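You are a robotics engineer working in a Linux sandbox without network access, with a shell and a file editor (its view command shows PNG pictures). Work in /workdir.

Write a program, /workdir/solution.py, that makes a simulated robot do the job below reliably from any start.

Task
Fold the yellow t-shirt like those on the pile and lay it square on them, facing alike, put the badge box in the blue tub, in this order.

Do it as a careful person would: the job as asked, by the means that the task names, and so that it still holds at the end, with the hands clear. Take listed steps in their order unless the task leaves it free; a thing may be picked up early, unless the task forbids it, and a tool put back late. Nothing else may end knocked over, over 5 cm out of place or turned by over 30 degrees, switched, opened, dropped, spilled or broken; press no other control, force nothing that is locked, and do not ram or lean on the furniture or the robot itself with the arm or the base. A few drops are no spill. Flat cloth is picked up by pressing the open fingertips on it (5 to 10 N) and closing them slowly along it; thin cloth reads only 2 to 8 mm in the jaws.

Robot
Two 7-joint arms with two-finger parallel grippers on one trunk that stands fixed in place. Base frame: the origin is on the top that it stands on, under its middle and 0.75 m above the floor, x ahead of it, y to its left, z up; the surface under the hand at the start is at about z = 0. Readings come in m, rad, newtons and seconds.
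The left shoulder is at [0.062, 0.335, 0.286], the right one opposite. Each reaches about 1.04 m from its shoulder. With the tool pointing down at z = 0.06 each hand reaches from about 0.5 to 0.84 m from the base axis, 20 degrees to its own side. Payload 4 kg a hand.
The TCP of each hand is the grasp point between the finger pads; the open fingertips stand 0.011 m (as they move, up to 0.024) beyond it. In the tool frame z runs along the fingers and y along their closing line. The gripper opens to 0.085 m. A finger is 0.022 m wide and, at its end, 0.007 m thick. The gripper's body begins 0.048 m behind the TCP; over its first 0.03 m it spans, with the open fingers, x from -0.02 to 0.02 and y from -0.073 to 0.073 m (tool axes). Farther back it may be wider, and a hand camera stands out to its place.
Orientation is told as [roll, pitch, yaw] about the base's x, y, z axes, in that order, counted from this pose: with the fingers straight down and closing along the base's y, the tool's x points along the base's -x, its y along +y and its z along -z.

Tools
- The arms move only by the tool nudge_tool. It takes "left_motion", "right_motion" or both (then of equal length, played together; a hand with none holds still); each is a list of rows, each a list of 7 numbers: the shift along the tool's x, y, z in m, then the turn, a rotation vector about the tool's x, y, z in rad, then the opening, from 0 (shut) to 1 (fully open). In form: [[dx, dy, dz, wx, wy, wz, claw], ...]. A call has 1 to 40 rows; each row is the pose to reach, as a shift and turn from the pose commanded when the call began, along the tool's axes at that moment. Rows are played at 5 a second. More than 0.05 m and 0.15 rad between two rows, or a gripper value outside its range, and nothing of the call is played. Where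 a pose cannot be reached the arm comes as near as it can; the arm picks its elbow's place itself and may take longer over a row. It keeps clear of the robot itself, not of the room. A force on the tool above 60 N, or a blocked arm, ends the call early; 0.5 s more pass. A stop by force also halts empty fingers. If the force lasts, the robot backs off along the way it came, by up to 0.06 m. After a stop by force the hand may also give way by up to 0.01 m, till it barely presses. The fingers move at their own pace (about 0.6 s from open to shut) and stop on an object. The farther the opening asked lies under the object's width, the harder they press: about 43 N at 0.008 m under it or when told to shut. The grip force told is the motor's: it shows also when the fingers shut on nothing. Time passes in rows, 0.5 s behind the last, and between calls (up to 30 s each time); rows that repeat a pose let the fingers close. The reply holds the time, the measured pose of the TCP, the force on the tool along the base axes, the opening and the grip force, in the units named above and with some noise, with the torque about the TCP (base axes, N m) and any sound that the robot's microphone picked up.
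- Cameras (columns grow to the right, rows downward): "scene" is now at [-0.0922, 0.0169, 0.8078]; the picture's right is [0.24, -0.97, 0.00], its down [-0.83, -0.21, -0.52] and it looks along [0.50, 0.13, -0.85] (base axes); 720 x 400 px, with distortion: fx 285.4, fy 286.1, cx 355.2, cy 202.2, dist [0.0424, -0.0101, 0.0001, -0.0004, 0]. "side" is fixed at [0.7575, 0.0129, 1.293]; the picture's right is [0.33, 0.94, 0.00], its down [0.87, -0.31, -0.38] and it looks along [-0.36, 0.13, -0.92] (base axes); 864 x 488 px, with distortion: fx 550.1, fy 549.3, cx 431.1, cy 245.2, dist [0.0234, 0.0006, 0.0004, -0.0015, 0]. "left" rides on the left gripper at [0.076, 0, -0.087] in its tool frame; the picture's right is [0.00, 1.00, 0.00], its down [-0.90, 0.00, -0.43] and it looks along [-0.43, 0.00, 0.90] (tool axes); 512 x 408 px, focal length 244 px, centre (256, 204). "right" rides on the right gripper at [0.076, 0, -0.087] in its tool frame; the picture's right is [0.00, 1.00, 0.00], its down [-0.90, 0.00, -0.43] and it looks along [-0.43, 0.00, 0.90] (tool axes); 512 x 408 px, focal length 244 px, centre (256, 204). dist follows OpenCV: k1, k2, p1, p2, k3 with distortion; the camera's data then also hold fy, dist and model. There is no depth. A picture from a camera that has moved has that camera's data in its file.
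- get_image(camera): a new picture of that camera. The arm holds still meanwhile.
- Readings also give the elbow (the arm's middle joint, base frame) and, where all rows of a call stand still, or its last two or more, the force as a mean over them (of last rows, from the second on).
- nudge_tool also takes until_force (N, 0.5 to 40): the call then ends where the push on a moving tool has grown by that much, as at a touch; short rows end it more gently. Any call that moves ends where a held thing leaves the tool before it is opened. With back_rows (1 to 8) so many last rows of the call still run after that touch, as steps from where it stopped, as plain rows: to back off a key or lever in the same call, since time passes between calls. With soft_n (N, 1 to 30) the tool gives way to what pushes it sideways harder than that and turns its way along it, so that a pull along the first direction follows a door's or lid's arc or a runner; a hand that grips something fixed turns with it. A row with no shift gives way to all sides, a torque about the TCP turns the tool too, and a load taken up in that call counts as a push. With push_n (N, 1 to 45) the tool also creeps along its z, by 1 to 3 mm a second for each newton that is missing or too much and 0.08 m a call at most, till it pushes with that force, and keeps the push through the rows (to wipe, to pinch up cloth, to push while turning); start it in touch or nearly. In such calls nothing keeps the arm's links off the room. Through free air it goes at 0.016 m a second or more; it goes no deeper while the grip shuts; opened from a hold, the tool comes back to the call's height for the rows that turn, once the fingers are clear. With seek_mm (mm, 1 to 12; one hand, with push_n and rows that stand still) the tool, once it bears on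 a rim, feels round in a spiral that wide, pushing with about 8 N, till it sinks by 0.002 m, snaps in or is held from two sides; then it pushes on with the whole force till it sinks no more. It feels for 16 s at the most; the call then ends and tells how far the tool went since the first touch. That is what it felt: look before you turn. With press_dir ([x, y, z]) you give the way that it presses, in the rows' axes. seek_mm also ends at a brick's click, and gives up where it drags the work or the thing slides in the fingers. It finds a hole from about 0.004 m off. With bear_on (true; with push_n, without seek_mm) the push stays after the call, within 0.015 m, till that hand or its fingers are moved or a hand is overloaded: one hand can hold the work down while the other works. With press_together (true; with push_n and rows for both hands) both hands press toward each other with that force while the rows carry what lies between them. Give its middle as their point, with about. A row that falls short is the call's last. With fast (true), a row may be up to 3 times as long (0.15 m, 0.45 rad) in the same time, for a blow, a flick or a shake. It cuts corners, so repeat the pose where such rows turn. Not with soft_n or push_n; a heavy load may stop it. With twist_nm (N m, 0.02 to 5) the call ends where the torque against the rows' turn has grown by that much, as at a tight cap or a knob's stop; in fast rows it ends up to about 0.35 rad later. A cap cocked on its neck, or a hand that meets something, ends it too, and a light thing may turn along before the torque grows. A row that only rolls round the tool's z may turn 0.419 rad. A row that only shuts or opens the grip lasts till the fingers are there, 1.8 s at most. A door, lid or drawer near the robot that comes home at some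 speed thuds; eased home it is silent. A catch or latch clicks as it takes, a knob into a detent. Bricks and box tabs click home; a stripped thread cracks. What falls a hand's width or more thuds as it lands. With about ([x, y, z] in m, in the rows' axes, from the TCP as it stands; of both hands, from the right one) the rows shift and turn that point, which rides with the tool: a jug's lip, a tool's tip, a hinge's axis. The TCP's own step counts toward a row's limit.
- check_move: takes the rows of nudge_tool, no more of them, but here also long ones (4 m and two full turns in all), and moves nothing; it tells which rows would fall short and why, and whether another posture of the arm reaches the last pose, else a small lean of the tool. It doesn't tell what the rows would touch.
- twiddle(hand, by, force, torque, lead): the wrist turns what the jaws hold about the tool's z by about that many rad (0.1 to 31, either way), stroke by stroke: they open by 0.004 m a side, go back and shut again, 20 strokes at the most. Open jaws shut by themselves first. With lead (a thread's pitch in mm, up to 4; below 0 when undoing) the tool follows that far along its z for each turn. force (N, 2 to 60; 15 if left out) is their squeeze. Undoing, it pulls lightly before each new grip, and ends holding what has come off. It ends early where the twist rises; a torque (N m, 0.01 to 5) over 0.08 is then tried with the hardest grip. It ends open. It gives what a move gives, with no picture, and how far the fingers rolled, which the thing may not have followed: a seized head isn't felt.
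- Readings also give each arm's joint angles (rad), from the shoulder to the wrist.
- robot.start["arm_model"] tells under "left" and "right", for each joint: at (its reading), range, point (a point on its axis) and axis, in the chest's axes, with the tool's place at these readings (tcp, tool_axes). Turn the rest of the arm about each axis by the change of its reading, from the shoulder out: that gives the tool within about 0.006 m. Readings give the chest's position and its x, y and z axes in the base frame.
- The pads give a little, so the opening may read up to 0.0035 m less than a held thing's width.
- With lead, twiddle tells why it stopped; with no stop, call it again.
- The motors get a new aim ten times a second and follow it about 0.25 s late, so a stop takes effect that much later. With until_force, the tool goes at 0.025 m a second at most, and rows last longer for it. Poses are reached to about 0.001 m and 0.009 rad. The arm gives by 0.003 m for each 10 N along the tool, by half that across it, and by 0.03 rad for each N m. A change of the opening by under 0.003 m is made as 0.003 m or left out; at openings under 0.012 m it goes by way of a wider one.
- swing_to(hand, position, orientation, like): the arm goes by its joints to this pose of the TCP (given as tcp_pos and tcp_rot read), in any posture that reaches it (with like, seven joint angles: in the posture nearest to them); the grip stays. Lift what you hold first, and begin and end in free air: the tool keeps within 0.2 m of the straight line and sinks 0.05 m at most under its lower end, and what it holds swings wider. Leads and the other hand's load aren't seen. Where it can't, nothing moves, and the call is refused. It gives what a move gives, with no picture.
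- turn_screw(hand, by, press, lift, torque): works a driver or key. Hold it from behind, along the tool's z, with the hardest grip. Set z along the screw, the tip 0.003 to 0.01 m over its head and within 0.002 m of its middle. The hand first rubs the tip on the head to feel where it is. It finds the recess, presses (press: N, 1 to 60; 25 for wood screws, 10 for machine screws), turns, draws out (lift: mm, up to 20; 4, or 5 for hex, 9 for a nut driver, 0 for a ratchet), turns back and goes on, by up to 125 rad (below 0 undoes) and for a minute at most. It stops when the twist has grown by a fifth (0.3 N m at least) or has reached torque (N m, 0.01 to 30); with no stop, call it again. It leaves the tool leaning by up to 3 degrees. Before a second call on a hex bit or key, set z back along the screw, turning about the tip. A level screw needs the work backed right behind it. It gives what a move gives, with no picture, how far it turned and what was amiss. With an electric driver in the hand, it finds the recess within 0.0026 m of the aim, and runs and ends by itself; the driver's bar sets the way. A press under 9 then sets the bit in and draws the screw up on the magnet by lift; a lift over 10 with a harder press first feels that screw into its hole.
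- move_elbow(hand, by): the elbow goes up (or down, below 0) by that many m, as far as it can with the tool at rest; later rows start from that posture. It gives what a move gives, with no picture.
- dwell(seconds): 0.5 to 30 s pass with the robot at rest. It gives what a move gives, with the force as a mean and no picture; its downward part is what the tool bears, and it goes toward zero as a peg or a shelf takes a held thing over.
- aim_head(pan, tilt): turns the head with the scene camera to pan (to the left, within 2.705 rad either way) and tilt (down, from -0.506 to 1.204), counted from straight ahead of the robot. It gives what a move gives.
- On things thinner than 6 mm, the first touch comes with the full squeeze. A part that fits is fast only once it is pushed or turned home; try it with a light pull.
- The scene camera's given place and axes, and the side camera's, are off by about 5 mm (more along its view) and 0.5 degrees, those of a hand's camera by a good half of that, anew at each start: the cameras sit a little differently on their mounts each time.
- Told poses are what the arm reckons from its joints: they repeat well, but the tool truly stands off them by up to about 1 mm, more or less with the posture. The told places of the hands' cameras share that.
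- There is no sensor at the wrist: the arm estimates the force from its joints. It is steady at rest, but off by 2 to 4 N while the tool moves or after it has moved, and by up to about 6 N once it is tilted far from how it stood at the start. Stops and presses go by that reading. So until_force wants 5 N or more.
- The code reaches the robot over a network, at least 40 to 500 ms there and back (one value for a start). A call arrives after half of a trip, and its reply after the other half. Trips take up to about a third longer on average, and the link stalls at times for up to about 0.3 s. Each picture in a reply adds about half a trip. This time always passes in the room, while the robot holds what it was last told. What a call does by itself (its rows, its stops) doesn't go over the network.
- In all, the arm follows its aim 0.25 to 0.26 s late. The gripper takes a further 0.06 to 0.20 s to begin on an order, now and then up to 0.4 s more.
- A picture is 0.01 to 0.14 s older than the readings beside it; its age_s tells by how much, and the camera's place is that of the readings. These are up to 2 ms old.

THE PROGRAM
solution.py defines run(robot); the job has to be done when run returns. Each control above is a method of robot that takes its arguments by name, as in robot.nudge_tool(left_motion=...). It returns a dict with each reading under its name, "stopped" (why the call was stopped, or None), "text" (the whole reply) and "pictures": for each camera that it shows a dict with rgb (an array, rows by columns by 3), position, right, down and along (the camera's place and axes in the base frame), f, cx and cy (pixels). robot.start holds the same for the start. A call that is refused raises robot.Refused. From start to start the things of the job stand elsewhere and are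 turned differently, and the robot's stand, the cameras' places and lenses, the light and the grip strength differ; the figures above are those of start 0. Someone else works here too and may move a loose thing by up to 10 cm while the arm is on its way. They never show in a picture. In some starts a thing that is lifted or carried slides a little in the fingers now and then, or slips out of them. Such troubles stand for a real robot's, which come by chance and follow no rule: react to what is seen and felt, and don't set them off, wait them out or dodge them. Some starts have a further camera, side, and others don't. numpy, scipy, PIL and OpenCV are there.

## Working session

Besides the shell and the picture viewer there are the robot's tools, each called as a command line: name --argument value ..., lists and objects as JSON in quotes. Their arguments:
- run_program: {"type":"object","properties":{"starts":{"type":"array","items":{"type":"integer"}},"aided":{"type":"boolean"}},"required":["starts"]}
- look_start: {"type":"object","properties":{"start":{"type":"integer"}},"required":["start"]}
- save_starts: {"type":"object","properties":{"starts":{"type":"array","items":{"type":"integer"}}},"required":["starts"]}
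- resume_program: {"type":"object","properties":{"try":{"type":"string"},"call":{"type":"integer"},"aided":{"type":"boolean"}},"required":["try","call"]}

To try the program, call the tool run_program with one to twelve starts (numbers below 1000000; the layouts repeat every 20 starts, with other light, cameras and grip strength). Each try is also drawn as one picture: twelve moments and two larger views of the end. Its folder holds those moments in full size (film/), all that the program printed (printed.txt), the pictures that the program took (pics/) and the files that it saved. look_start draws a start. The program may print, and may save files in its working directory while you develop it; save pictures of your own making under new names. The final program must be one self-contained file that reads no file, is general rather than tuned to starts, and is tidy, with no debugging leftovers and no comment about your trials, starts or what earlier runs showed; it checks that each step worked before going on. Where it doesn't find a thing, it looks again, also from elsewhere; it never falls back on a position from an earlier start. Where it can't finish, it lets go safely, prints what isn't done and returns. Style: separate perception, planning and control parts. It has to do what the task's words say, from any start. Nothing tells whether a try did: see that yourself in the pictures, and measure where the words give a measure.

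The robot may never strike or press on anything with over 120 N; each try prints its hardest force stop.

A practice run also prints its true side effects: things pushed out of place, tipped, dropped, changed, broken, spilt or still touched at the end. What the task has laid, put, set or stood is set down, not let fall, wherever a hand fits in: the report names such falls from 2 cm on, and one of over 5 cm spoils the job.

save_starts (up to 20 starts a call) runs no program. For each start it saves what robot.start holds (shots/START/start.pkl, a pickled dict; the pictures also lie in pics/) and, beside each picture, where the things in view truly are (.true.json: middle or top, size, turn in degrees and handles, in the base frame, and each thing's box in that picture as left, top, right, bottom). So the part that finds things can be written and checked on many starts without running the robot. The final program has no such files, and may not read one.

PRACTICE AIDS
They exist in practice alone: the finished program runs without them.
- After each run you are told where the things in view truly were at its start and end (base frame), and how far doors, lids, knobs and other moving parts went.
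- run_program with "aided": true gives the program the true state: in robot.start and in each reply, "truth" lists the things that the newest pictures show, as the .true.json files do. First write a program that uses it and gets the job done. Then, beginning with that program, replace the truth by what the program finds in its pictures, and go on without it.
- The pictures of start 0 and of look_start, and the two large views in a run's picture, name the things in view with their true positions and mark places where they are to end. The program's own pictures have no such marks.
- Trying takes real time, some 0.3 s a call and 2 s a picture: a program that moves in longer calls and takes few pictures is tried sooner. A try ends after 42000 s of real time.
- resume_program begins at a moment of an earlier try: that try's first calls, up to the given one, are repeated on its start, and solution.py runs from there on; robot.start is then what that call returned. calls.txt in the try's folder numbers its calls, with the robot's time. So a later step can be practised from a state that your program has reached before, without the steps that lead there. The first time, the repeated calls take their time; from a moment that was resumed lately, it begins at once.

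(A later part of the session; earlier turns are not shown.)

```bash
cd /workdir; cat src/f_shirt.py; cat dev/tail.py dev/trace.py dev/b2.py
```

```text
# ================================================================ the job: the shirt

PINCH_FORCE = 8.0
DIAGONAL = 0.705                # a shirt that hangs this long is held by two opposite corners
LOWEST_REACH = 0.18             # z under which a level hand's camera would meet the basket
TIP_GUESSES = ((0.03, 0.01), (0.035, 0.06), (0.035, -0.035), (0.05, 0.03))     # rise and depth
SPREAD_Y, HALVED_X = 0.045, 0.48    # where the middle line of the flat and of the halved shirt lies
# (x, z) of the shoulders: the shirt hangs beyond the table and is drawn over its edge, which flattens it.
SPREADING = ((0.77, 0.51), (0.36, 0.14), (0.16, 0.14), (0.15, 0.015))
# (y, z) of the cross fold: both layers are drawn straight while only their ends touch, and then laid down.
HALVING = ((-0.225, 0.41), (-0.205, 0.35), (-0.163, 0.28), (0.0, 0.25), (0.175, 0.025), (0.2, 0.01))
SIDE_FOLD_SLACK = 0.003         # what a side fold's rounding takes up
CROSS_FOLD_SLACK = 0.008        # what the cross fold's rounding adds to the length
HEM_GRIP = 0.07                 # how far from the hem it is pinched together with the chest
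NEAR_COLLAR = (0.095, 0.122)    # v of that pinch; farther down, the collar would droop
FOLD_GRIP = 0.012               # how far from the cross fold's edge it is pinched
LAYS = 4                        # how often the shirt is laid on the pile at the most


class Folder:
    """Spreads the shirt out, folds it and lays it on the pile."""

    def __init__(self, rig, desk):
        self.rig, self.desk = rig, desk
        self.tried = []
        self.lays, self.neat = 0, False

    # ---------------------------------------------------------------- gripping

    def require(self, *hands):
        if not all(self.rig.holds_cloth(hand) for hand in hands):
            raise Trouble('the shirt is not in the fingers')

    def pinch(self, spots, height=0.0, gap=PINCH_GAP):
        """Press the open fingertips on flat cloth and close them along it. Spots: hand -> (point, yaw)."""
        down = {hand: touching(hand, at_height(point, height + 0.004), yaw, gap)
                for hand, (point, yaw) in spots.items()}
        self.rig.hop({hand: shifted(down[hand], (0, 0, 0.04)) for hand in down}, {**down, 'speed': 0.1})
        closing = np.r_[gap, np.linspace(gap, 0.007, int(gap / 0.025) + 2), 0]
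        for gaps in (closing, (0, 0)):
            tracks = {hand: np.array([shifted(self.rig.now[hand], gap=step) for step in gaps]) for hand in down}
            if self.rig.play(tracks, push_n=PINCH_FORCE):
                break
        self.require(*down)

    def release(self, *hands):
        """Open the fingers; near the table, draw them out along their length."""
        loose = {hand: shifted(self.rig.now[hand], gap=min(self.rig.gap(hand) + 0.035, OPEN)) for hand in hands}
        lifted = {hand: shifted(there, -0.11 * (there[2] < 0.2) * tool_axes(*there[3:6])[:, 2]) for hand, there in loose.items()}
        self.rig.try_move(loose, {'rows': 1}, lifted, speed=0.25)

    def put_down(self):
        """Lower whatever the hands hold to the table's middle and let go of it."""
        hands = [hand for hand in HANDS if self.rig.holds_cloth(hand)]
        if hands:
            spots = {hand: (0.45, -0.02 + 0.12 * SIDE[hand] * (len(hands) - 1)) for hand in hands}
            high = max(0.4 if len(hands) > 1 else 0.65, *(self.rig.tip(hand)[2] for hand in hands))
            for hand in set(HANDS) - set(hands):
                self.release(hand)
                self.rig.try_move({hand: upright(hand, (0.42, 0.45 * SIDE[hand], 0.35), gap=OPEN)})
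            self.rig.try_move(*({hand: upright(hand, (*spots[hand], z)) for hand in hands} for z in (high, 0.05)))
        self.release(*HANDS)

    # ---------------------------------------------------------------- looking

    def survey(self):
        """Look at the table with both hands and the head."""
        self.rig.settle({hand: viewpoint(hand, np.array([0.43, y]), 0.42, 90.0 * SIDE[hand])
                         for hand, y in (('left', 0.31), ('right', -0.07))})
        return Cloth([self.rig.look(camera) for camera in (*HANDS, 'scene')], self.desk.pile)

    def look_closely(self, middle, yaw):
        """See half of the shirt in one picture; give the view and the cloth."""
        self.rig.settle({'left': upright('left', (0.46, 0.45, 0.42), gap=OPEN),
                         'right': viewpoint('right', middle, 0.41, easy_yaw('right', middle, yaw))})
        view = self.rig.look('right')
        return view, Cloth([view], self.desk.pile)

    # ---------------------------------------------------------------- from a heap to two corners

    def pick_up(self, cloth):
        """Take the heap by a fold on its top; give the hand that has it."""
        rig = self.rig
        hand = 'left' if cloth.thickest_spot()[1] > 0.15 else 'right'
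        rig.hop({OTHER[hand]: parked(OTHER[hand]), hand: viewpoint(hand, cloth.thickest_spot(), 0.33)})
        spot = Cloth([rig.look(hand)], self.desk.pile, 0.05).thickest_spot()
        for z in (0.085, 0.055, 0.03) if cloth.area < 0.12 else ():
            down = upright(hand, at_height(spot, z), gap=0.06)
            rig.try_move({hand: shifted(down, (0, 0, 0.08))}, {hand: down}, {hand: shifted(down, gap=0)}, speed=0.3)
            if rig.holds_cloth(hand):
                return hand
        self.pinch({hand: (spot, outward(hand, spot))})
        return hand

    def pick_up_by_collar(self, cloth, place, height):
        """Take the shirt beside its collar, or anywhere if no cloth lies there; give the hand that has it."""
        hand, spots = collar_spots(cloth, place)
        if not len(spots):
            return self.pick_up(cloth)
        self.rig.hop({OTHER[hand]: parked(OTHER[hand])})
        untried, yaw = iter(spots), easy_yaw(hand, spots[0], place.angle + 90)
        persist(lambda: self.pinch({hand: (next(untried), yaw)}, height), lambda: self.release(hand), len(spots))
        return hand

    def hang_up(self, holder, height):
        """Raise the shirt clear of the table, which is then cleared, and make the other hand ready."""
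        rig, taker = self.rig, OTHER[holder]
        rig.move({holder: overhead(holder, rig.tip(holder))}, {holder: hanging_pose(holder, height)}, speed=0.35, calm=6)
        self.require(holder)
        if holder == 'right':
            self.desk.send_board_home()
        rig.turn_level(taker, reaching_in(taker, (0.6, 0.1 * SIDE[taker], 0.35), 0.2, OPEN))

    def find_tip(self, holder, rise, depth):
        """Bring the free hand's camera level with the lowest lobe; give its place once it is still."""
        rig, taker, last = self.rig, OTHER[holder], None
        for _ in range(8):
            self.require(holder)
            head = rig.look('scene')
            hanging = hanging_cloth(head, rig.tip(holder), self.desk.pile)
            if not len(hanging):
                continue
            rough = lowest_part(hanging, 0.02)
            height = max(rough[2] + 0.02, LOWEST_REACH)
            if abs(height - rig.tip(taker)[2]) > 0.07:
                rig.move({taker: reaching_in(taker, at_height(rig.tip(holder), height), 0.17, OPEN)})
                continue
            tip = hanging_tip(rig.look(taker), head, rig.tip(holder), self.desk.pile, rise, depth)
            if tip is not None and last is not None and norm(tip - last) < 0.025:
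                return (tip + last) / 2
            last = tip
        if last is None:
            raise Trouble('the end of the hanging shirt is not to be seen')
        return last

    def take_tip(self, holder):
        """Grip the lowest lobe of the hanging shirt with the free hand."""
        rig, taker = self.rig, OTHER[holder]
        for rise, depth in TIP_GUESSES:
            tip = self.find_tip(holder, rise, depth)
            there = reaching_in(taker, tip, -0.02, OPEN)
            rig.move({taker: reaching_in(taker, tip, 0.08, OPEN)}, {taker: there, 'speed': 0.2},
                     {taker: shifted(there, gap=0)})
            if rig.holds_cloth(taker):
                return
            rig.move({taker: reaching_in(taker, at_height(rig.tip(holder), tip[2]), 0.17, OPEN)})
        raise Trouble('the end of the hanging shirt cannot be gripped')

    def hand_over(self, holder):
        """Raise the lower grip over the upper one, which then lets go."""
        rig, riser = self.rig, OTHER[holder]
        length = norm(rig.tip(holder) - rig.tip(riser)) - 0.03
        top = hanging_pose(riser, 0.97)
        below = top[:3] + length * np.array([0, 0.2 * SIDE[holder], -0.98])
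        end = {riser: top, holder: reaching_in(holder, below, 0.0, 0.0)}
        rig.move(*wheel(rig.now, end, riser), speed=0.35, calm=5)
        rig.move({holder: shifted(end[holder], gap=OPEN)}, {'rows': 2},
                 {holder: reaching_in(holder, below, 0.15, OPEN)},
                 {holder: reaching_in(holder, at_height(top, 0.26), 0.17, OPEN)})

    def take_corners(self, holder):
        """Regrip by the lowest point till the hands have two opposite corners, and hold them level.

        The hand that held the shirt first also takes the last corner, which decides the face that is laid down.
        """
        rig = self.rig
        for regrips in range(6):
            self.take_tip(holder)
            length = norm(rig.tip('left') - rig.tip('right'))
            if regrips % 2 and length > DIAGONAL - 0.012 * (regrips - 1):
                break
            self.hand_over(holder)
            holder = OTHER[holder]
        else:
            raise Trouble('the shirt does not unfurl')
        end = {hand: upright(hand, (0.70, 0.155 + SIDE[hand] * length / 2, 0.55), 90.0 * SIDE[hand]) for hand in HANDS}
        rig.move(*wheel(rig.now, end, OTHER[holder]), speed=0.35, calm=5)
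        self.require(*HANDS)

    def lay_doubled(self, cloth, place, height=0.0):
        """Take the shirt by two corners and lay it doubled along that diagonal, which bares the shoulders."""
        holder = self.pick_up_by_collar(cloth, place, height) if place else self.pick_up(cloth)
        self.hang_up(holder, 0.97 if place else 0.85)
        self.tried.clear()
        self.take_corners(holder)
        self.rig.carry(Hold(self.rig.now), (0.73, 0.155, 0.5, 90), (0.215, 0.155, 0.015, 90), calm=3)
        self.release(*HANDS)

    # ---------------------------------------------------------------- spreading and folding

    def spread(self, cloth, place):
        """Lift the shirt by its shoulders and lay it out on its other face, with the hem away from the robot."""
        rig = self.rig
        self.pinch(fold_line_pinches(shoulder_spots(cloth, place), 90))
        hold = Hold(rig.now)
        x, start, _, line = hold.stance
        y = SPREAD_Y + (hold.stance[:2] - place.origin) @ direction(line)
        rig.carry(hold, (max(x, 0.48), (start + y) / 2, 0.3, (line + 90) / 2), (0.62, y, 0.64, 90), (0.78, y, 0.61, 90))
        self.require(*HANDS)
        rig.carry(hold, *((x, y, z, 90) for x, z in SPREADING), calm=3)
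        self.release(*HANDS)

    def fold_in_half(self):
        """Lift the spread shirt by both side seams, turn its chest to the right and lay it down chest up."""
        rig, high = self.rig, HALVING[0][1]
        _, cloth = self.look_closely(np.array([0.5, SPREAD_Y]), 0.0)
        place = cloth.find_hem()
        if not place or not cloth.shows_ink():
            raise Trouble('the shirt does not lie spread out with its print up')
        spots = seam_spots(cloth, place, self.desk.pile.size[0] - CROSS_FOLD_SLACK)
        span = 2 * (HALF_WIDTH - EDGE_GRIP)
        if abs(norm(spots[1] - spots[0]) - span) > 0.05:
            raise Trouble('the shirt does not lie flat')
        self.pinch(fold_line_pinches(spots, 180))
        hold = Hold(rig.now)
        x, y, _, line = hold.stance
        rig.tauten(hold, span - 0.004)
        rig.carry(hold, (x, y, 0.2, line), (x, y, high, line), (HALVED_X, -0.05, high, 180), (HALVED_X, *HALVING[0], 180))
        self.require(*HANDS)
        rig.carry(hold, *((HALVED_X, y, z, 180) for y, z in HALVING[1:]), speed=0.25, calm=3)
        self.release(*HANDS)

    def lay_on_pile(self, cloth, place):
        """Pinch both layers along one side fold and let the shirt down on the pile in a zigzag."""
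        rig, pile = self.rig, self.desk.pile
        u = pile.size[1] / 2 + SIDE_FOLD_SLACK
        misfits = fold_misfits(cloth, place, pile.size[0])
        fold = pile.size[0] + misfits[1]
        grips = np.array([(u, np.clip(2 * fold - SHIRT_LENGTH + HEM_GRIP, *NEAR_COLLAR)), (u, fold - FOLD_GRIP)])
        self.pinch(fold_line_pinches(place.world(grips), pile.angle), gap=DEEP_PINCH_GAP)
        hold = Hold(rig.now)
        x, y, _, line = hold.stance
        stances = zigzag(pile, grips - (0, misfits.mean() / 2))
        rig.carry(hold, (x - 0.05, y, 0.2, line), (x - 0.12, y, stances[0][2], line), stances[0], speed=0.25)
        self.require(*HANDS)
        rig.carry(hold, *stances[1:], speed=0.2, calm=2)
        self.release(*HANDS)

    # ---------------------------------------------------------------- the whole fold

    def check_on_pile(self):
        """Tell whether the shirt stays on the pile; if it does not lie square, begin it anew."""
        rig, desk, pile = self.rig, self.desk, self.desk.pile
        rig.hop({'right': upright('right', (0.42, -0.2, 0.35), gap=OPEN), 'left': viewpoint('left', pile.origin, 0.42, 90.0)})
        view = rig.look('left')
        cloth = Cloth([view], None, pile.top + FOLDED_HEIGHT / 2)
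        place = cloth.find_print(desk.ink)
        self.lays += 1
        self.neat = bool(place) and lies_square(view, cloth, place, pile)
        if self.neat or self.lays == LAYS:
            desk.pile = Block(*pile.origin, pile.angle, pile.size + (0, 0, FOLDED_HEIGHT))
            return True
        print('Trying again: the shirt does not lie square.')
        self.lay_doubled(cloth, place or collar_place(pile), pile.top)
        return False

    def next_step(self):
        """Do what the shirt, as it lies, needs next; tell whether it is then on the pile."""
        desk = self.desk
        whole = self.survey()
        if self.lays and whole.area < 0.015:
            return self.check_on_pile()
        if not whole.area:
            raise Trouble('the shirt is not to be seen')
        place = whole.find_print(desk.ink)
        if place:
            view, cloth = self.look_closely(place.world((0, 0.22)), place.angle + 90)
            place = cloth.find_print(desk.ink)
        if place and is_halved(view, cloth, place, desk.pile) and self.may_try('lay on pile'):
            desk.shirt_end = whole.points[whole.mask][:, 1].max() + 0.012
            desk.slide_board(max(PILE_NEAR, desk.shirt_end + BOARD[1] / 2))
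            desk.shirt_end = TABLE[0, 1]
            self.lay_on_pile(cloth, place)
            return self.check_on_pile()
        desk.send_board_home()
        neck = None if place else whole.find_neck()
        if neck and self.may_try('spread'):
            self.spread(whole, neck)
            self.fold_in_half()
        else:
            self.lay_doubled(whole, place if self.may_try('take by the collar') else None)
        return False

    def may_try(self, step):
        """Allow each step three times since the shirt was last shaken out."""
        self.tried.append(step)
        return self.tried.count(step) <= 3

    def fold(self):
        for _ in range(24):
            try:
                if self.next_step():
                    return
            except Trouble as trouble:
                print(f'Trying again: {trouble}.')
                self.put_down()
        raise Trouble('the shirt could not be folded')


# ================================================================ the job

def run(robot):
    rig = Rig(robot)
    desk = Desk(rig)
    folder = Folder(rig, desk)
    to_do = [('find the things', lambda: persist(desk.survey, rig.withdraw)),
             ('make room', lambda: persist(desk.make_room, desk.let_go)),
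             ('fold the shirt onto the pile', folder.fold),
             ('put the moved things back', lambda: persist(desk.put_back, desk.let_go)),
             ('put the badge box in the tub', lambda: persist(desk.put_box_in_tub, desk.let_go)),
             ('take the hands away', rig.withdraw)]
    for index, (_, step) in enumerate(to_do):
        try:
            step()
        except Trouble as trouble:
            print(f'Giving up: {trouble}. Not done: ' + ', '.join(name for name, _ in to_do[index:]) + '.')
            return
    print('The badge box is in the tub, and the shirt is on the pile'
          + ('.' if folder.neat else ', but not done neatly.'))


# ======================================================================== DEV ONLY
import json as _json, os as _os, time as _time, traceback as _tb, pickle as _pickle
np.set_printoptions(precision=3, suppress=True, linewidth=200)
_LOG = open('log.txt', 'w'); _J = open('calls.jsonl', 'w')
try: LANE = int(_os.getcwd().rsplit('start', 1)[1].split('_')[0])
except Exception: LANE = 0
_print = print
def log(*a):
    _LOG.write(' '.join(map(str, a)) + '\n'); _LOG.flush()
def print(*a):
    log('PRINT', *a); _print(*a)
class Stop(BaseException): pass
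class Proxy:
    def __init__(s, robot):
        s.r = robot; s.start = robot.start; s.Refused = robot.Refused; s.n = 0; s.t = robot.start.get('t', 0); s.side = 'side' in robot.start.get('pictures', {}) or _os.path.exists('pics/000_side.png')
        s.truth = {}; s.deadline = DEADLINE; s.note('start', {}, {k: v for k, v in robot.start.items() if k != 'arm_model'})
    def note(s, name, kw, r):
        _J.write(_json.dumps({'n': s.n, 'name': name, 'kw': kw, 'r': {k: v for k, v in r.items() if k != 'pictures'}}, default=lambda o: np.asarray(o).tolist()) + '\n'); _J.flush()
        for t in r.get('truth') or []: s.truth[t['name']] = t
    def __getattr__(s, name):
        def call(**kw):
            if _time.time() > s.deadline: raise Stop()
            t = _time.time()
            try: r = getattr(s.r, name)(**kw)
            except s.Refused as e:
                log(f'   REFUSED {name} {e}'); _J.write(_json.dumps({'n': s.n, 'name': name, 'kw': kw, 'refused': str(e)}, default=lambda o: np.asarray(o).tolist()) + '\n'); raise
            s.n += 1; s.note(name, kw, r); hands = [h for h in HANDS if h + '_motion' in kw or kw.get('hand') == h]
            opt = {k: v for k, v in kw.items() if k in ('fast', 'push_n', 'until_force', 'camera')}
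            rows = len(kw[hands[0] + '_motion']) if name == 'nudge_tool' else ''
            dt = r.get('t', s.t) - s.t; s.t = r.get('t', s.t)
            log(f"   [{s.n}] {name} {rows} {opt or ''} t={s.t} dt={dt:.1f} real={_time.time() - t:.0f} {_time.strftime('%H:%M')}", ('STOP ' + r['stopped'][:150]) if r.get('stopped') else '')
            for h in hands:
                log(f"        {h[0]} {np.array(r[h + '_tcp_pos'])} F{np.array(r[h + '_force'])} w={r[h + '_width']} g={r[h + '_grip_force']} q{np.round(r[h + '_joint angles'], 1)}")
            extra = [l for l in r.get('text', '').split('\n') if l and not l.startswith(('t:', 'left_', 'right_', 'chest', 'head pan', 'left joints', 'right joints', 'stopped')) and name != 'get_image']
            if extra: log('        TEXT', ' | '.join(extra)[:400])
            return r
        return call
    def snap(s, *cams):
        for c in cams:
            if c != 'side' or s.side: s.get_image(camera=c)
def brief(x):
    if isinstance(x, Block): return f'B({x.origin} {x.angle:.0f} {x.size})'
    if isinstance(x, Place): return f'P({x.origin} {x.angle:.0f})'
    if isinstance(x, (tuple, list)): return '(' + ','.join(map(brief, x)) + ')'
    if isinstance(x, float): return f'{x:.3f}'
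    return str(x) if isinstance(x, (str, int, np.ndarray, type(None), np.bool_)) else ''
PX = None
def trace(owner, name, after=()):
    fn = getattr(owner, name) if owner else globals()[name]
    def w(*a, **k):
        if owner in (Folder, Desk): log(f'> [{PX.n}] {name}')
        try: r = fn(*a, **k)
        except Trouble as e:
            log(f'< [{PX.n}] t={PX.t} {name} TROUBLE {e}'); raise
        log(f'< [{PX.n}] t={PX.t} {name} {brief(r)}')
        PX.snap(*after)
        return r
    setattr(owner, name, w) if owner else globals().__setitem__(name, w)
def _wrapfind(name, attr):
    fn = getattr(Cloth, name)
    def f(self, *a):
        pl = fn(self, *a); m = getattr(self, attr, 9)
        im = np.dstack([self.mask * 200, self.ink * 255, ~self.seen * 100]).astype(np.uint8)
        if pl: cv2.polylines(im, [np.rint(((pl.world(np.vstack([top_edge(np.linspace(-.374, .374, 60)), [(.235, .25), (.235, .365), (-.235, .365), (-.235, .25)]])) - TABLE[0]) / CELL)[:, ::-1]).astype(np.int32)], True, (0, 255, 255))
        im = im[::-1, ::-1].copy(); cv2.putText(im, f'{LANE}:{PX.n} {name[5:]} {m:.4f}', (4, 350), 0, .8, (0, 255, 0), 2); cv2.imwrite(f'm{PX.n:03d}_{name[5:]}.png', im)
        log(f'  {name} {m:.4f} {brief(pl)} area {self.area:.3f}')
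        return pl
    setattr(Cloth, name, f)
_wrapfind('find_neck', 'neck_misfit'); _wrapfind('find_print', 'print_misfit')
def save_state(folder):
    log(f'STATE {PX.n} ' + repr(_pickle.dumps(({k: (v if not isinstance(v, Block) else ('B', *v.origin, v.angle, tuple(v.size), v.foot)) for k, v in folder.desk.__dict__.items() if k not in ('rig', 'ink')}, folder.rig.now, folder.tried)).hex()))
    np.save('ink.npy', folder.desk.ink)
_run = run
def run(robot):
    global PX
    PX = Proxy(robot); log('LANE', LANE, _time.ctime())
    try: dev_run(PX)
    except Stop: log('STOPPED', _time.ctime())
    except Exception: log(_tb.format_exc())
    log('END', PX.t, _time.ctime())
for _n in ('pick_up', 'pick_up_by_collar', 'hang_up', 'find_tip', 'take_tip', 'hand_over', 'take_corners', 'check_on_pile', 'look_closely'): trace(Folder, _n)
trace(Folder, 'pinch', ('left', 'right'))
for _n in ('lay_doubled', 'spread', 'fold_in_half', 'lay_on_pile'): trace(Folder, _n, ('side',))
for _n in ('survey', 'find_basket', 'find_pile', 'find_box', 'find_tray', 'find_tub', 'slide_basket', 'slide_board', 'slide_tray', 'put_box_in_tub'): trace(Desk, _n)
for _n in ('is_halved', 'hanging_tip', 'collar_spots', 'fold_misfits', 'shoulder_spots', 'seam_spots'): trace(None, _n)
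_carry = Rig.carry
def _c(self, hold, *st, **k):
    _carry(self, hold, *st, **k); log('   stance', hold.stance, round(hold.span, 3))
    if st[-1][2] > 0.2: PX.snap('side', *(['scene'] if st[-1][0] < .7 else []))
Rig.carry = _c
_pd = Folder.put_down
def _put_down(self):
    log('PUT DOWN'); PX.snap('scene', 'side'); _pd(self)
Folder.put_down = _put_down
_ns = Folder.next_step
def _nx(self):
    global RIG; RIG = self.rig
    save_state(self); log(f'> [{PX.n}] t={PX.t} next_step'); return _ns(self)
Folder.next_step = _nx
_sq = lies_square
CHECKS = []
def _report(tag, view, cloth, place, pile):
    t = collar_place(pile); m = PRINT_ZONE.mean(0); o = overhangs(cloth, pile); ok = _sq(view, cloth, place, pile)
    log(f'  {tag} [{PX.n}] offset', t.local(place.world(m)) - m, 'angle', round(wrap(place.angle - t.angle), 1), 'min', o.min(1), 'max', o.max(1), 'creased', round(1e4 * creased_area(view, place, pile.top + FOLDED_HEIGHT / 2), 1), ok, PX.truth.get('yellow t-shirt'))
    return ok
def lies_square(view, cloth, place, pile):
    ok = _report('SQUARE', view, cloth, place, pile); CHECKS.append(ok)
    PX.snap('side', 'scene')
    try:
        base = RIG.now['left'].copy()
        for by in ((0, -.1, 0), (-.045, -.03, -.12), (.045, -.03, -.12)):
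            RIG.move({'left': shifted(base, by)}); PX.snap('left')
    except Trouble as e: log('LOOK TROUBLE', e)
    if len(CHECKS) >= MAX_LAYS: raise Stop()
    return ok
MAX_LAYS = 1
_ih = is_halved
def is_halved(view, cloth, place, pile):
    strict = _ih(view, cloth, place, pile); length = pile.size[0]; m = fold_misfits(cloth, place, length)
    chest = place.world(grid((-0.15, 0.055), (0.15, length - 0.03), 0.01)); cover = (cloth.distance(chest) < 0).mean()
    log('  HALVED strict', strict, m, 'angle', round(place.angle, 1), 'cover', round(cover, 3), 'creased', round(1e4 * creased_area(view, place, .004), 1))
    return abs(m).max() < 0.03 and abs(wrap(place.angle)) < 25 and cover > 0.97
HALVING = HALVING[:3] + (({0: -0.03, 1: 0.0, 2: -0.06}[LANE % 3], 0.25),) + HALVING[4:]
trace(Rig, 'tauten')
_rel = Folder.release
def _release(self, *hands):
    if self.tried[-1:] == ['lay on pile']: PX.snap('left', 'right', 'side')
    _rel(self, *hands)
Folder.release = _release
trace(Cloth, 'find_hem'); trace(None, 'lies_square'); trace(Rig, 'turn_level')
def dev_run(robot): log('HALVING', HALVING); _run(robot)
```

```bash
cd /workdir; for l in 0 1 3; do echo "=== lane $l"; grep -E "PRINT|find_neck|find_print|< .*(take_corners|hand_over|lay_doubled|spread|fold_in_half|lay_on_pile|pick_up|find_hem|seam_spots|shoulder_spots)|HALVED|next_step" keep/015_start$l/log.txt | cut -c1-170; done; cat dev/an9.py dev/an11.py dev/pick.py dev/real.py
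```

```text
=== lane 0
> [27] t=55.2 next_step
  find_print 0.7136 None area 0.035
  find_neck 0.0055 None area 0.035
< [34] t=68.5 pick_up right
< [43] t=92.3 hand_over None
< [55] t=108.4 take_corners None
< [57] t=115.7 lay_doubled None
> [58] t=115.7 next_step
  find_print 0.7101 None area 0.197
  find_neck 0.0035 P([ 0.518 -0.066] 56) area 0.197
< [62] t=118.5 shoulder_spots ([0.547 0.144],[ 0.392 -0.126])
< [70] t=148.6 spread None
< [73] t=151.5 find_hem P([0.024 0.084] -92)
< [73] t=151.5 seam_spots ([ 0.371 -0.13 ],[0.387 0.253])
< [73] t=151.5 fold_in_half TROUBLE the shirt does not lie flat
PRINT Trying again: the shirt does not lie flat.
> [76] t=154.2 next_step
  find_print 0.1190 P([0.03  0.061] -89) area 0.249
  find_print 0.1284 P([0.036 0.058] -88) area 0.160
  HALVED strict False [0.1 0.1] angle -87.8 cover 0.844 creased 17.6
< [89] t=180.5 pick_up_by_collar right
< [98] t=205.7 hand_over None
< [104] t=219.2 take_corners None
< [106] t=226.1 lay_doubled None
> [107] t=226.1 next_step
  find_print 0.8091 None area 0.157
  find_neck 0.0066 None area 0.157
< [117] t=239.7 pick_up right
< [128] t=269.4 hand_over None
< [135] t=283.7 hand_over None
< [142] t=301.6 hand_over None
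< [154] t=318.4 take_corners None
< [156] t=325.4 lay_doubled None
> [157] t=325.4 next_step
  find_print 0.1570 P([0.497 0.409] 135) area 0.215
  find_print 0.2010 P([0.502 0.412] 134) area 0.197
  HALVED strict False [ 0.1   -0.066] angle 133.7 cover 0.982 creased 2.8
< [168] t=348.6 pick_up_by_collar left
< [179] t=375.2 hand_over None
< [185] t=387.0 take_corners None
< [187] t=393.4 lay_doubled None
> [188] t=393.4 next_step
  find_print 0.8981 None area 0.138
  find_neck 0.0066 None area 0.138
< [198] t=407.5 pick_up right
< [207] t=431.1 hand_over None
< [215] t=443.0 take_corners None
< [217] t=449.3 lay_doubled None
> [218] t=449.3 next_step
  find_print 0.0988 P([0.548 0.382] 132) area 0.235
  find_print 0.1428 P([0.553 0.385] 131) area 0.224
  HALVED strict False [ 0.1   -0.019] angle 130.9 cover 1.0 creased 0.6
< [229] t=466.6 pick_up_by_collar left
< [238] t=492.4 hand_over None
< [252] t=513.4 take_corners None
< [254] t=519.8 lay_doubled None
> [255] t=519.8 next_step
  find_print 0.8763 None area 0.127
  find_neck 0.0062 None area 0.127
< [265] t=538.1 pick_up right
< [282] t=570.0 hand_over None
< [288] t=583.9 take_corners None
< [290] t=590.2 lay_doubled None
> [291] t=590.2 next_step
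  find_print 1.0000 None area 0.201
  find_neck 0.0065 None area 0.201
< [301] t=604.3 pick_up left
< [318] t=635.8 hand_over None
< [326] t=648.0 take_corners None
< [328] t=654.4 lay_doubled None
> [329] t=654.4 next_step
  find_print 0.5664 None area 0.199
  find_neck 0.0019 P([0.449 0.409] 134) area 0.199
< [333] t=657.6 shoulder_spots ([0.241 0.473],[0.51  0.204])
< [341] t=687.8 spread None
< [344] t=692.2 find_hem P([-0.006 -0.048] -77)
< [344] t=692.2 fold_in_half TROUBLE the shirt does not lie spread out with its print up
PRINT Trying again: the shirt does not lie spread out with its print up.
> [347] t=695.7 next_step
  find_print 0.7146 None area 0.258
  find_neck 0.0058 None area 0.258
< [357] t=709.2 pick_up right
< [368] t=736.1 hand_over None
< [374] t=746.6 take_corners None
< [376] t=753.0 lay_doubled None
> [377] t=753.0 next_step
  find_print 0.8144 None area 0.167
  find_neck 0.0065 None area 0.167
< [387] t=767.2 pick_up right
< [396] t=791.4 hand_over None
< [404] t=805.1 take_corners None
< [406] t=811.6 lay_doubled None
> [407] t=811.6 next_step
  find_print 0.1042 P([ 0.405 -0.126] 36) area 0.185
  find_print 0.1568 P([ 0.422 -0.118] 40) area 0.162
  HALVED strict False [-0.099  0.1  ] angle 40.4 cover 0.886 creased 27.3
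< [418] t=834.4 pick_up_by_collar right
< [427] t=862.0 hand_over None
< [435] t=874.6 take_corners None
< [437] t=881.0 lay_doubled None
> [438] t=881.0 next_step
  find_print 1.0000 None area 0.208
  find_neck 0.0057 None area 0.208
< [448] t=894.5 pick_up right
< [457] t=919.6 hand_over None
< [463] t=930.4 take_corners None
< [465] t=936.7 lay_doubled None
> [466] t=936.7 next_step
  find_print 0.3551 P([ 0.368 -0.14 ] 33) area 0.166
  find_print 0.3713 P([ 0.375 -0.135] 35) area 0.148
  HALVED strict False [-0.099  0.1  ] angle 34.5 cover 0.777 creased 4.0
< [479] t=963.8 pick_up_by_collar right
< [488] t=989.0 hand_over None
< [494] t=1000.5 take_corners None
< [496] t=1006.8 lay_doubled None
> [497] t=1006.8 next_step
  find_print 0.9066 None area 0.204
  find_neck 0.0015 P([ 0.456 -0.108] 45) area 0.204
< [501] t=1009.8 shoulder_spots ([0.526 0.091],[ 0.258 -0.172])
< [509] t=1038.9 spread None
=== lane 1
> [27] t=51.7 next_step
  find_print 0.6147 None area 0.037
  find_neck 0.0055 None area 0.037
< [34] t=64.9 pick_up right
< [43] t=89.1 hand_over None
< [55] t=105.7 take_corners None
< [57] t=112.1 lay_doubled None
> [58] t=112.1 next_step
  find_print 0.7917 None area 0.209
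  find_neck 0.0012 P([ 0.498 -0.073] 51) area 0.209
< [62] t=114.6 shoulder_spots ([0.549 0.131],[ 0.304 -0.16 ])
< [70] t=142.4 spread None
< [73] t=145.3 find_hem P([0.034 0.059] -92)
< [73] t=145.3 seam_spots ([ 0.386 -0.142],[0.396 0.232])
< [73] t=145.3 fold_in_half TROUBLE the shirt does not lie flat
PRINT Trying again: the shirt does not lie flat.
> [76] t=147.7 next_step
  find_print 0.2159 P([0.069 0.039] -82) area 0.261
  find_print 0.1341 P([0.067 0.043] -82) area 0.181
  HALVED strict False [0.1 0.1] angle -81.6 cover 0.963 creased 18.1
< [87] t=166.9 pick_up_by_collar right
< [96] t=190.8 hand_over None
< [110] t=209.6 take_corners None
< [112] t=215.9 lay_doubled None
> [113] t=215.9 next_step
  find_print 0.7305 None area 0.180
  find_neck 0.0056 None area 0.180
< [125] t=237.2 pick_up right
< [134] t=262.6 hand_over None
< [140] t=272.8 take_corners None
< [142] t=279.8 lay_doubled None
> [143] t=279.8 next_step
  find_print 0.7647 None area 0.217
  find_neck 0.0011 P([0.53  0.368] 128) area 0.217
< [147] t=282.3 shoulder_spots ([0.339 0.459],[0.575 0.162])
< [155] t=311.4 spread None
< [158] t=314.8 find_hem P([0.02  0.045] -89)
< [158] t=314.8 seam_spots ([ 0.38  -0.145],[0.374 0.242])
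< [169] t=344.3 fold_in_half None
> [170] t=344.3 next_step
  find_print 0.0605 P([ 0.506 -0.138] 1) area 0.163
  find_print 0.0732 P([ 0.503 -0.138] 1) area 0.162
  HALVED strict True [ 0.001 -0.009] angle 1.0 cover 1.0 creased 0.2
< [198] t=410.2 lay_on_pile None
  find_print 0.1137 P([0.182 0.422] -88) area 0.101
=== lane 3
> [39] t=76.5 next_step
  find_print 0.7395 None area 0.037
  find_neck 0.0055 None area 0.037
< [46] t=94.2 pick_up right
< [55] t=119.5 hand_over None
< [65] t=137.8 take_corners None
< [67] t=145.1 lay_doubled None
> [68] t=145.1 next_step
PRINT Trying again: the robot refused a move (it found no way there; nothing moved).
  find_print 0.7168 None area 0.150
  find_neck 0.0065 None area 0.150
< [80] t=183.6 pick_up left
< [91] t=211.8 hand_over None
< [97] t=222.4 take_corners None
< [99] t=228.9 lay_doubled None
> [100] t=228.9 next_step
  find_print 0.7428 None area 0.191
  find_neck 0.0021 P([ 0.39 -0.15] 35) area 0.191
< [106] t=239.3 shoulder_spots ([0.492 0.036],[ 0.183 -0.186])
< [114] t=266.2 spread None
< [117] t=269.5 find_hem P([0.013 0.129] -98)
< [117] t=269.5 seam_spots ([ 0.335 -0.139],[0.392 0.259])
< [128] t=299.0 fold_in_half None
> [129] t=299.0 next_step
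  find_print 0.0732 P([ 0.508 -0.141] 1) area 0.162
  find_print 0.0741 P([ 0.493 -0.149] 0) area 0.166
  HALVED strict True [-0.006  0.003] angle 0.1 cover 1.0 creased 3.9
< [154] t=357.7 lay_on_pile None
  find_print 0.1287 P([0.2   0.414] -88) area 0.098
"""an9.py RUN lanes: table mosaics at the neck and hem surveys"""
import sys; sys.path.insert(0,'/workdir/dev')
from real import *
ims=[];labs=[]
def mosaic(views,pile):
    P=at_height(grid(*TABLE,CELL),.004); col=np.zeros(P.shape,np.float32); co=np.full(P.shape[:2],np.inf)
    for v in views:
        d=np.linalg.norm(P-v.position,axis=-1)*(1 if v.on_hand else 10); b=v.sees(P)&(d<co); col[b]=v.sample(P)[b]; co[b]=d[b]
    return np.ascontiguousarray(np.uint8(np.clip(col*1.2,0,255))[...,::-1])
for lane in map(int,sys.argv[2].split(',')):
    T=Try(sys.argv[1],lane)
    for l in T.log:
        if re.search(r'< .*(shoulder_spots|seam_spots)',l):
            n=int(re.search(r'\[(\d+)\]',l)[1]); im=mosaic([T.view(n,c) for c in('left','right','scene')],None)
            for p in np.array([float(x) for x in re.findall(r'-?\d+\.?\d*',l.split('spots')[1])]).reshape(-1,2): cv2.circle(im,tuple(np.rint((p-TABLE[0])/CELL).astype(int)[::-1].tolist()),4,(0,0,255),-1)
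            ims.append(np.ascontiguousarray(im[::-1,::-1][:,130:620])); labs.append(f'{lane}:{n}')
mont.montage(ims,4,450,labels=labs)
"""an11.py RUN lanes: the hanging shirt before each successful take, with true corners"""
import sys; sys.path.insert(0,'/workdir/dev')
from real import *
ims=[];labs=[]
only=len(sys.argv)>3
for lane in map(int,sys.argv[2].split(',')):
    T=Try(sys.argv[1],lane); last=[m-1 for m in T.marks(r'< .*take_corners')]
    for n in T.marks(r'< .*take_tip None'):
        k=max(k for k,(c,f) in T.files.items() if k<n and c in HANDS); taker=T.files[k][0]; holder=OTHER[taker]
        t=T.truth(k); P=np.array(t['own_corners']+[t['neck']]); H=T.tip(n,holder); G=T.tip(n,taker)
        print(lane,n,taker,'final' if n in last else '     ','len',round(norm(H-G),3),'w',T.state(n)[taker+'_width'],'to holder',np.linalg.norm(P-H,axis=1),'to grip',np.linalg.norm(P-G,axis=1),'z-zg',P[:,2]-G[2])
        if only and n not in last: continue
        for kk in (T.last(k,'scene'),k):
            v=T.view(kk); im=cv2.imread(T.files[kk][1])
            box=np.array([G+(a,b,c) for a in(-.1,.1) for b in(-.1,.1) for c in(-.06,.3)]); p=v.project(box); c=(p.min(0)+p.max(0))/2; r=np.ptp(p,axis=0).max()/2
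            if kk==k: c=np.array([256,204.]); r=204
            s=160/r; M=np.array([[s,0,160-s*c[0]],[0,s,160-s*c[1]]])
            if kk==k: M=np.array([[-s,0,160+s*c[0]],[0,-s,160+s*c[1]]])
            im=cv2.warpAffine(im,M,(320,320),flags=cv2.INTER_CUBIC); im=np.uint8(np.clip((im/255.)**1.0*340,0,255))
            for i,q in enumerate([*P,G]):
                x,y=M@np.r_[v.project(np.array(q)),1]; cv2.putText(im,'0123N+'[i],(int(x)-5,int(y)+5),0,.5,(255,0,0) if i<5 else (0,0,255),2)
            ims.append(im); labs.append(f'{lane}:{kk}')
mont.montage(ims,6,320,labels=labs)
"""pick.py RUN COLS W 'spec' ... ; spec = KEY[+k]:camera[:x0,y0,x1,y1]  -> k-th picture of that camera after the log line matching KEY"""
import sys,re,glob,cv2,numpy as np
sys.path.insert(0,'/workdir/sim'); import mont
run,cols,w=sys.argv[1],int(sys.argv[2]),int(sys.argv[3]); ims=[];labels=[]
lanes=None
if '@' in run: run,l=run.split('@'); lanes=[int(x) for x in l.split(',')]
dirs=sorted(glob.glob(f'/workdir/runs/{run}_*start*'),key=lambda d:int(re.findall(r'start(\d+)',d)[-1]))
for d in dirs:
    lane=int(re.findall(r'start(\d+)',d)[-1])
    if lanes and lane not in lanes: continue
    L=open(d+'/log.txt').read().split('\n')
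    for spec in sys.argv[4:]:
        p=spec.split(':'); m=re.match(r'(.*?)(?:#(\d+))?([+-]\d+)?$',p[0]); key,occ,k=m[1],int(m[2] or 0),int(m[3] or 0)
        hit=[l for l in L if re.search(key,l) and re.search(r'\[(\d+)\]',l)]
        im=None
        if len(hit)>occ:
            n=int(re.search(r'\[(\d+)\]',hit[occ])[1]); fs=sorted(glob.glob(f'{d}/pics/*_{p[1]}.png')); ns=[0]+[int(re.search(r'\[(\d+)\]',l)[1]) for l in L if 'get_image' in l and p[1] in l]
            i=sum(x<=n for x in ns)+k
            if 0<=i<len(fs):
                im=cv2.imread(fs[i]); lab=f'{lane}:{ns[i]}'
                if len(p)>2: x0,y0,x1,y1=map(int,p[2].split(',')); im=im[y0:y1,x0:x1]
        if im is not None: ims.append(im); labels.append(lab)
        elif len(sys.argv)>5: ims.append(np.zeros((10,20,3),np.uint8)); labels.append(str(lane))
mont.montage(ims,cols,w,labels=labels)
"""offline access to real tries: views with limbs, states"""
import json,glob,re,os,sys,numpy as np,cv2
sys.path.insert(0,'/workdir/sim'); import mont
np.set_printoptions(precision=3,suppress=True,linewidth=220)
for _f in sorted(glob.glob('/workdir/src/?_*.py')): exec(compile(open(_f).read(),_f,'exec'))
class Try:
    def __init__(s,run,lane):
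        s.dir=(glob.glob(f'/workdir/keep/{run}_*start{lane}') or glob.glob(f'/workdir/runs/{run}_*start{lane}'))[0]; s.lane=lane
        s.calls=[d for d in map(json.loads,open(s.dir+'/calls.jsonl')) if 'r' in d]; s.log=open(s.dir+'/log.txt').read().split('\n')
        s.files={}
        for cam in('scene','left','right','side'):
            fs=[f for f in sorted(glob.glob(f'{s.dir}/pics/*_{cam}.png')) if not os.path.basename(f).startswith('000_')]
            for d,f in zip([d for d in s.calls if d['name']=='get_image' and d['kw']['camera']==cam],fs): s.files[d['n']]=(cam,f)
    def state(s,n): return [d['r'] for d in s.calls if d['n']<=n and 'left_tcp_pos' in d['r']][-1]
    def truth(s,n,name='yellow t-shirt'): return [t for d in s.calls if d['n']<=n for t in d['r'].get('truth') or [] if t['name']==name][-1]
    def marks(s,key): return [int(re.search(r'\[(\d+)\]',l)[1]) for l in s.log if re.search(key,l) and re.search(r'\[(\d+)\]',l)]
    def rig(s,n):
        r=Rig.__new__(Rig); r.state=s.state(n); return r
    def tip(s,n,h): return s.rig(n)._measured(h)[0]
    def last(s,n,cam): return max(k for k,(c,f) in s.files.items() if k<=n and c==cam)
    def view(s,n,cam=None):
        if cam: n=s.last(n,cam)
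        cam,f=s.files[n]; p=json.load(open(f[:-3]+'json')); p['rgb']=cv2.imread(f)[...,::-1]; r=s.rig(n)
        return View(p,r._limbs(cam),r.gap(cam) if cam in HANDS else None)
    def pile(s,n=999):
        l=[l for l in s.log if re.search(r'< .*find_pile B',l) and int(re.search(r'\[(\d+)\]',l)[1])<=n][-1]; v=[float(x) for x in re.findall(r'-?\d+\.?\d*',l.split('B(')[1])]
        return Block(v[0],v[1],v[2],v[3:6])
```

```bash
cd /workdir; python3 dev/pick.py 015@0,1,3 5 380 '< .*lay_doubled#0+0:side:130,0,750,488' '< .*lay_doubled#1:side:130,0,750,488' '< .*lay_doubled#2:side:130,0,750,488' '< .*lay_doubled#3:side:130,0,750,488' '< .*lay_doubled#4:side:130,0,750,488'; ls keep/015_start0/pics | grep -c side;  ls keep/015_start1/pics | grep -c side; ls keep/015_start3/pics | grep -c side
```

```text
42
30
22
```

View /workdir/sim/v.png

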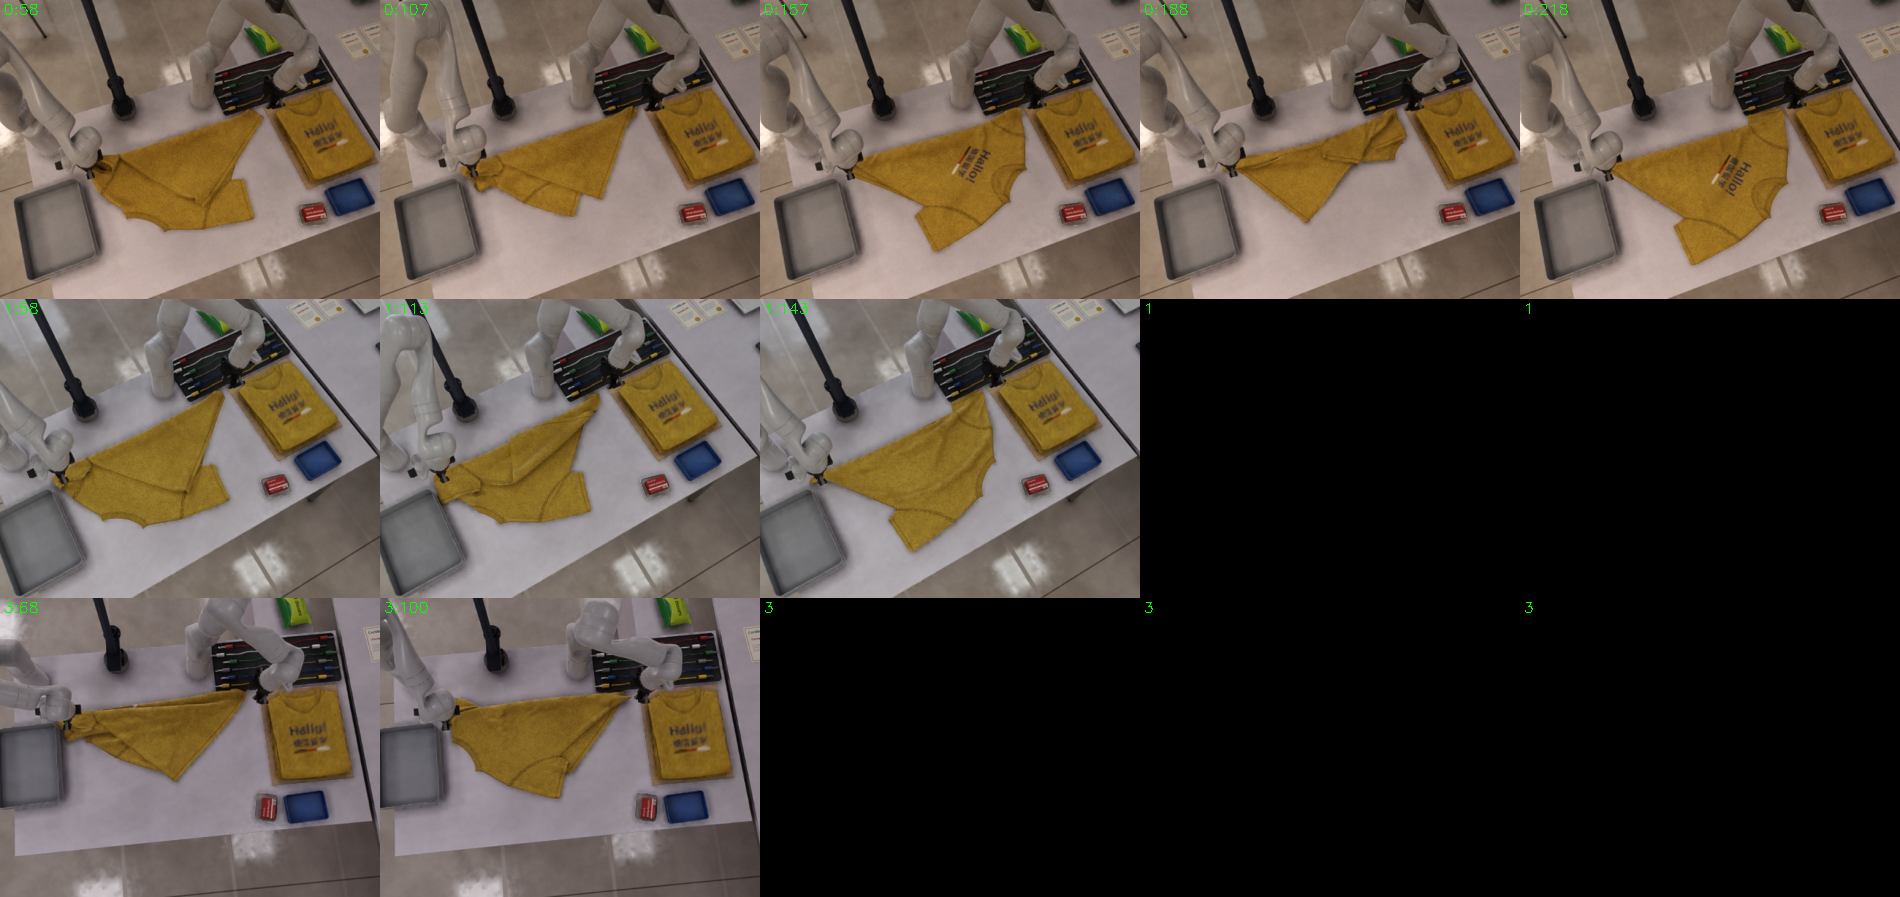

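```bash
cd /workdir; python3 dev/an9.py 015 0,1,2,3,4,11; cp sim/v.png sim/v1.png; cat dev/st1.py; python3 dev/pick.py 015@1,2,3,4,11 3 620 'SQUARE+3:left'
```

```text
import sys; sys.path.insert(0,'/workdir/dev')
from real import *
import time
def relief(views, points, heights, s=4):
    def grain(view, z):
        shade = np.log(view.sample(at_height(points, z)).sum(-1) + 10)
        fine = cv2.GaussianBlur(shade, (0, 0), 0.6) - cv2.GaussianBlur(shade, (0, 0), 2)
        return fine / np.sqrt(cv2.GaussianBlur(fine ** 2, (0, 0), 2) + 1e-6)
    match = np.array([cv2.GaussianBlur(grain(views[0], z) * grain(views[1], z), (0, 0), s) for z in heights])
    return heights[match.argmax(0)], match.max(0)
if __name__=='__main__':
  ims=[];labs=[]
  for lane in map(int,sys.argv[2].split(',')):
    T=Try(sys.argv[1],lane); n=T.marks(r'SQUARE \[')[0]; pile=T.pile(n); ls=sorted(k for k,(c,f) in T.files.items() if c=='left' and k>=n)
    for a,b in ((0,1),(2,3)):
        vs=[T.view(ls[a]),T.view(ls[b])]; print(lane,vs[0].position,vs[1].position,T.truth(n)['top_z'])
        pts=collar_place(pile).world(grid((.2,-.05),(.601,.43),.002)*(-1,1)+(.4,0)); t=time.time()
        h,m=relief(vs,pts,np.arange(0,.125,.002))
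        col=cv2.applyColorMap(np.uint8(np.clip((h-.03)/.08,0,1)*255),cv2.COLORMAP_JET)*(m>.35)[...,None]
        ims.append(np.ascontiguousarray(np.hstack([np.uint8(col).transpose(1,0,2),np.uint8(vs[0].sample(np.dstack([pts,h*0+.06]))[...,::-1].transpose(1,0,2))]))); labs.append(f'{lane}')
  mont.montage(ims,2,800,labels=labs)Traceback (most recent call last):
  File "/workdir/dev/pick.py", line 24, in <module>
    mont.montage(ims,cols,w,labels=labels)
    ~~~~~~~~~~~~^^^^^^^^^^^^^^^^^^^^^^^^^^
  File "/workdir/sim/mont.py", line 9, in montage
    h=max(i.shape[0] for i in ims); ims=[np.vstack([i,np.zeros((h-i.shape[0],w,3),np.uint8)]) for i in ims]
ValueError: max() iterable argument is empty
```

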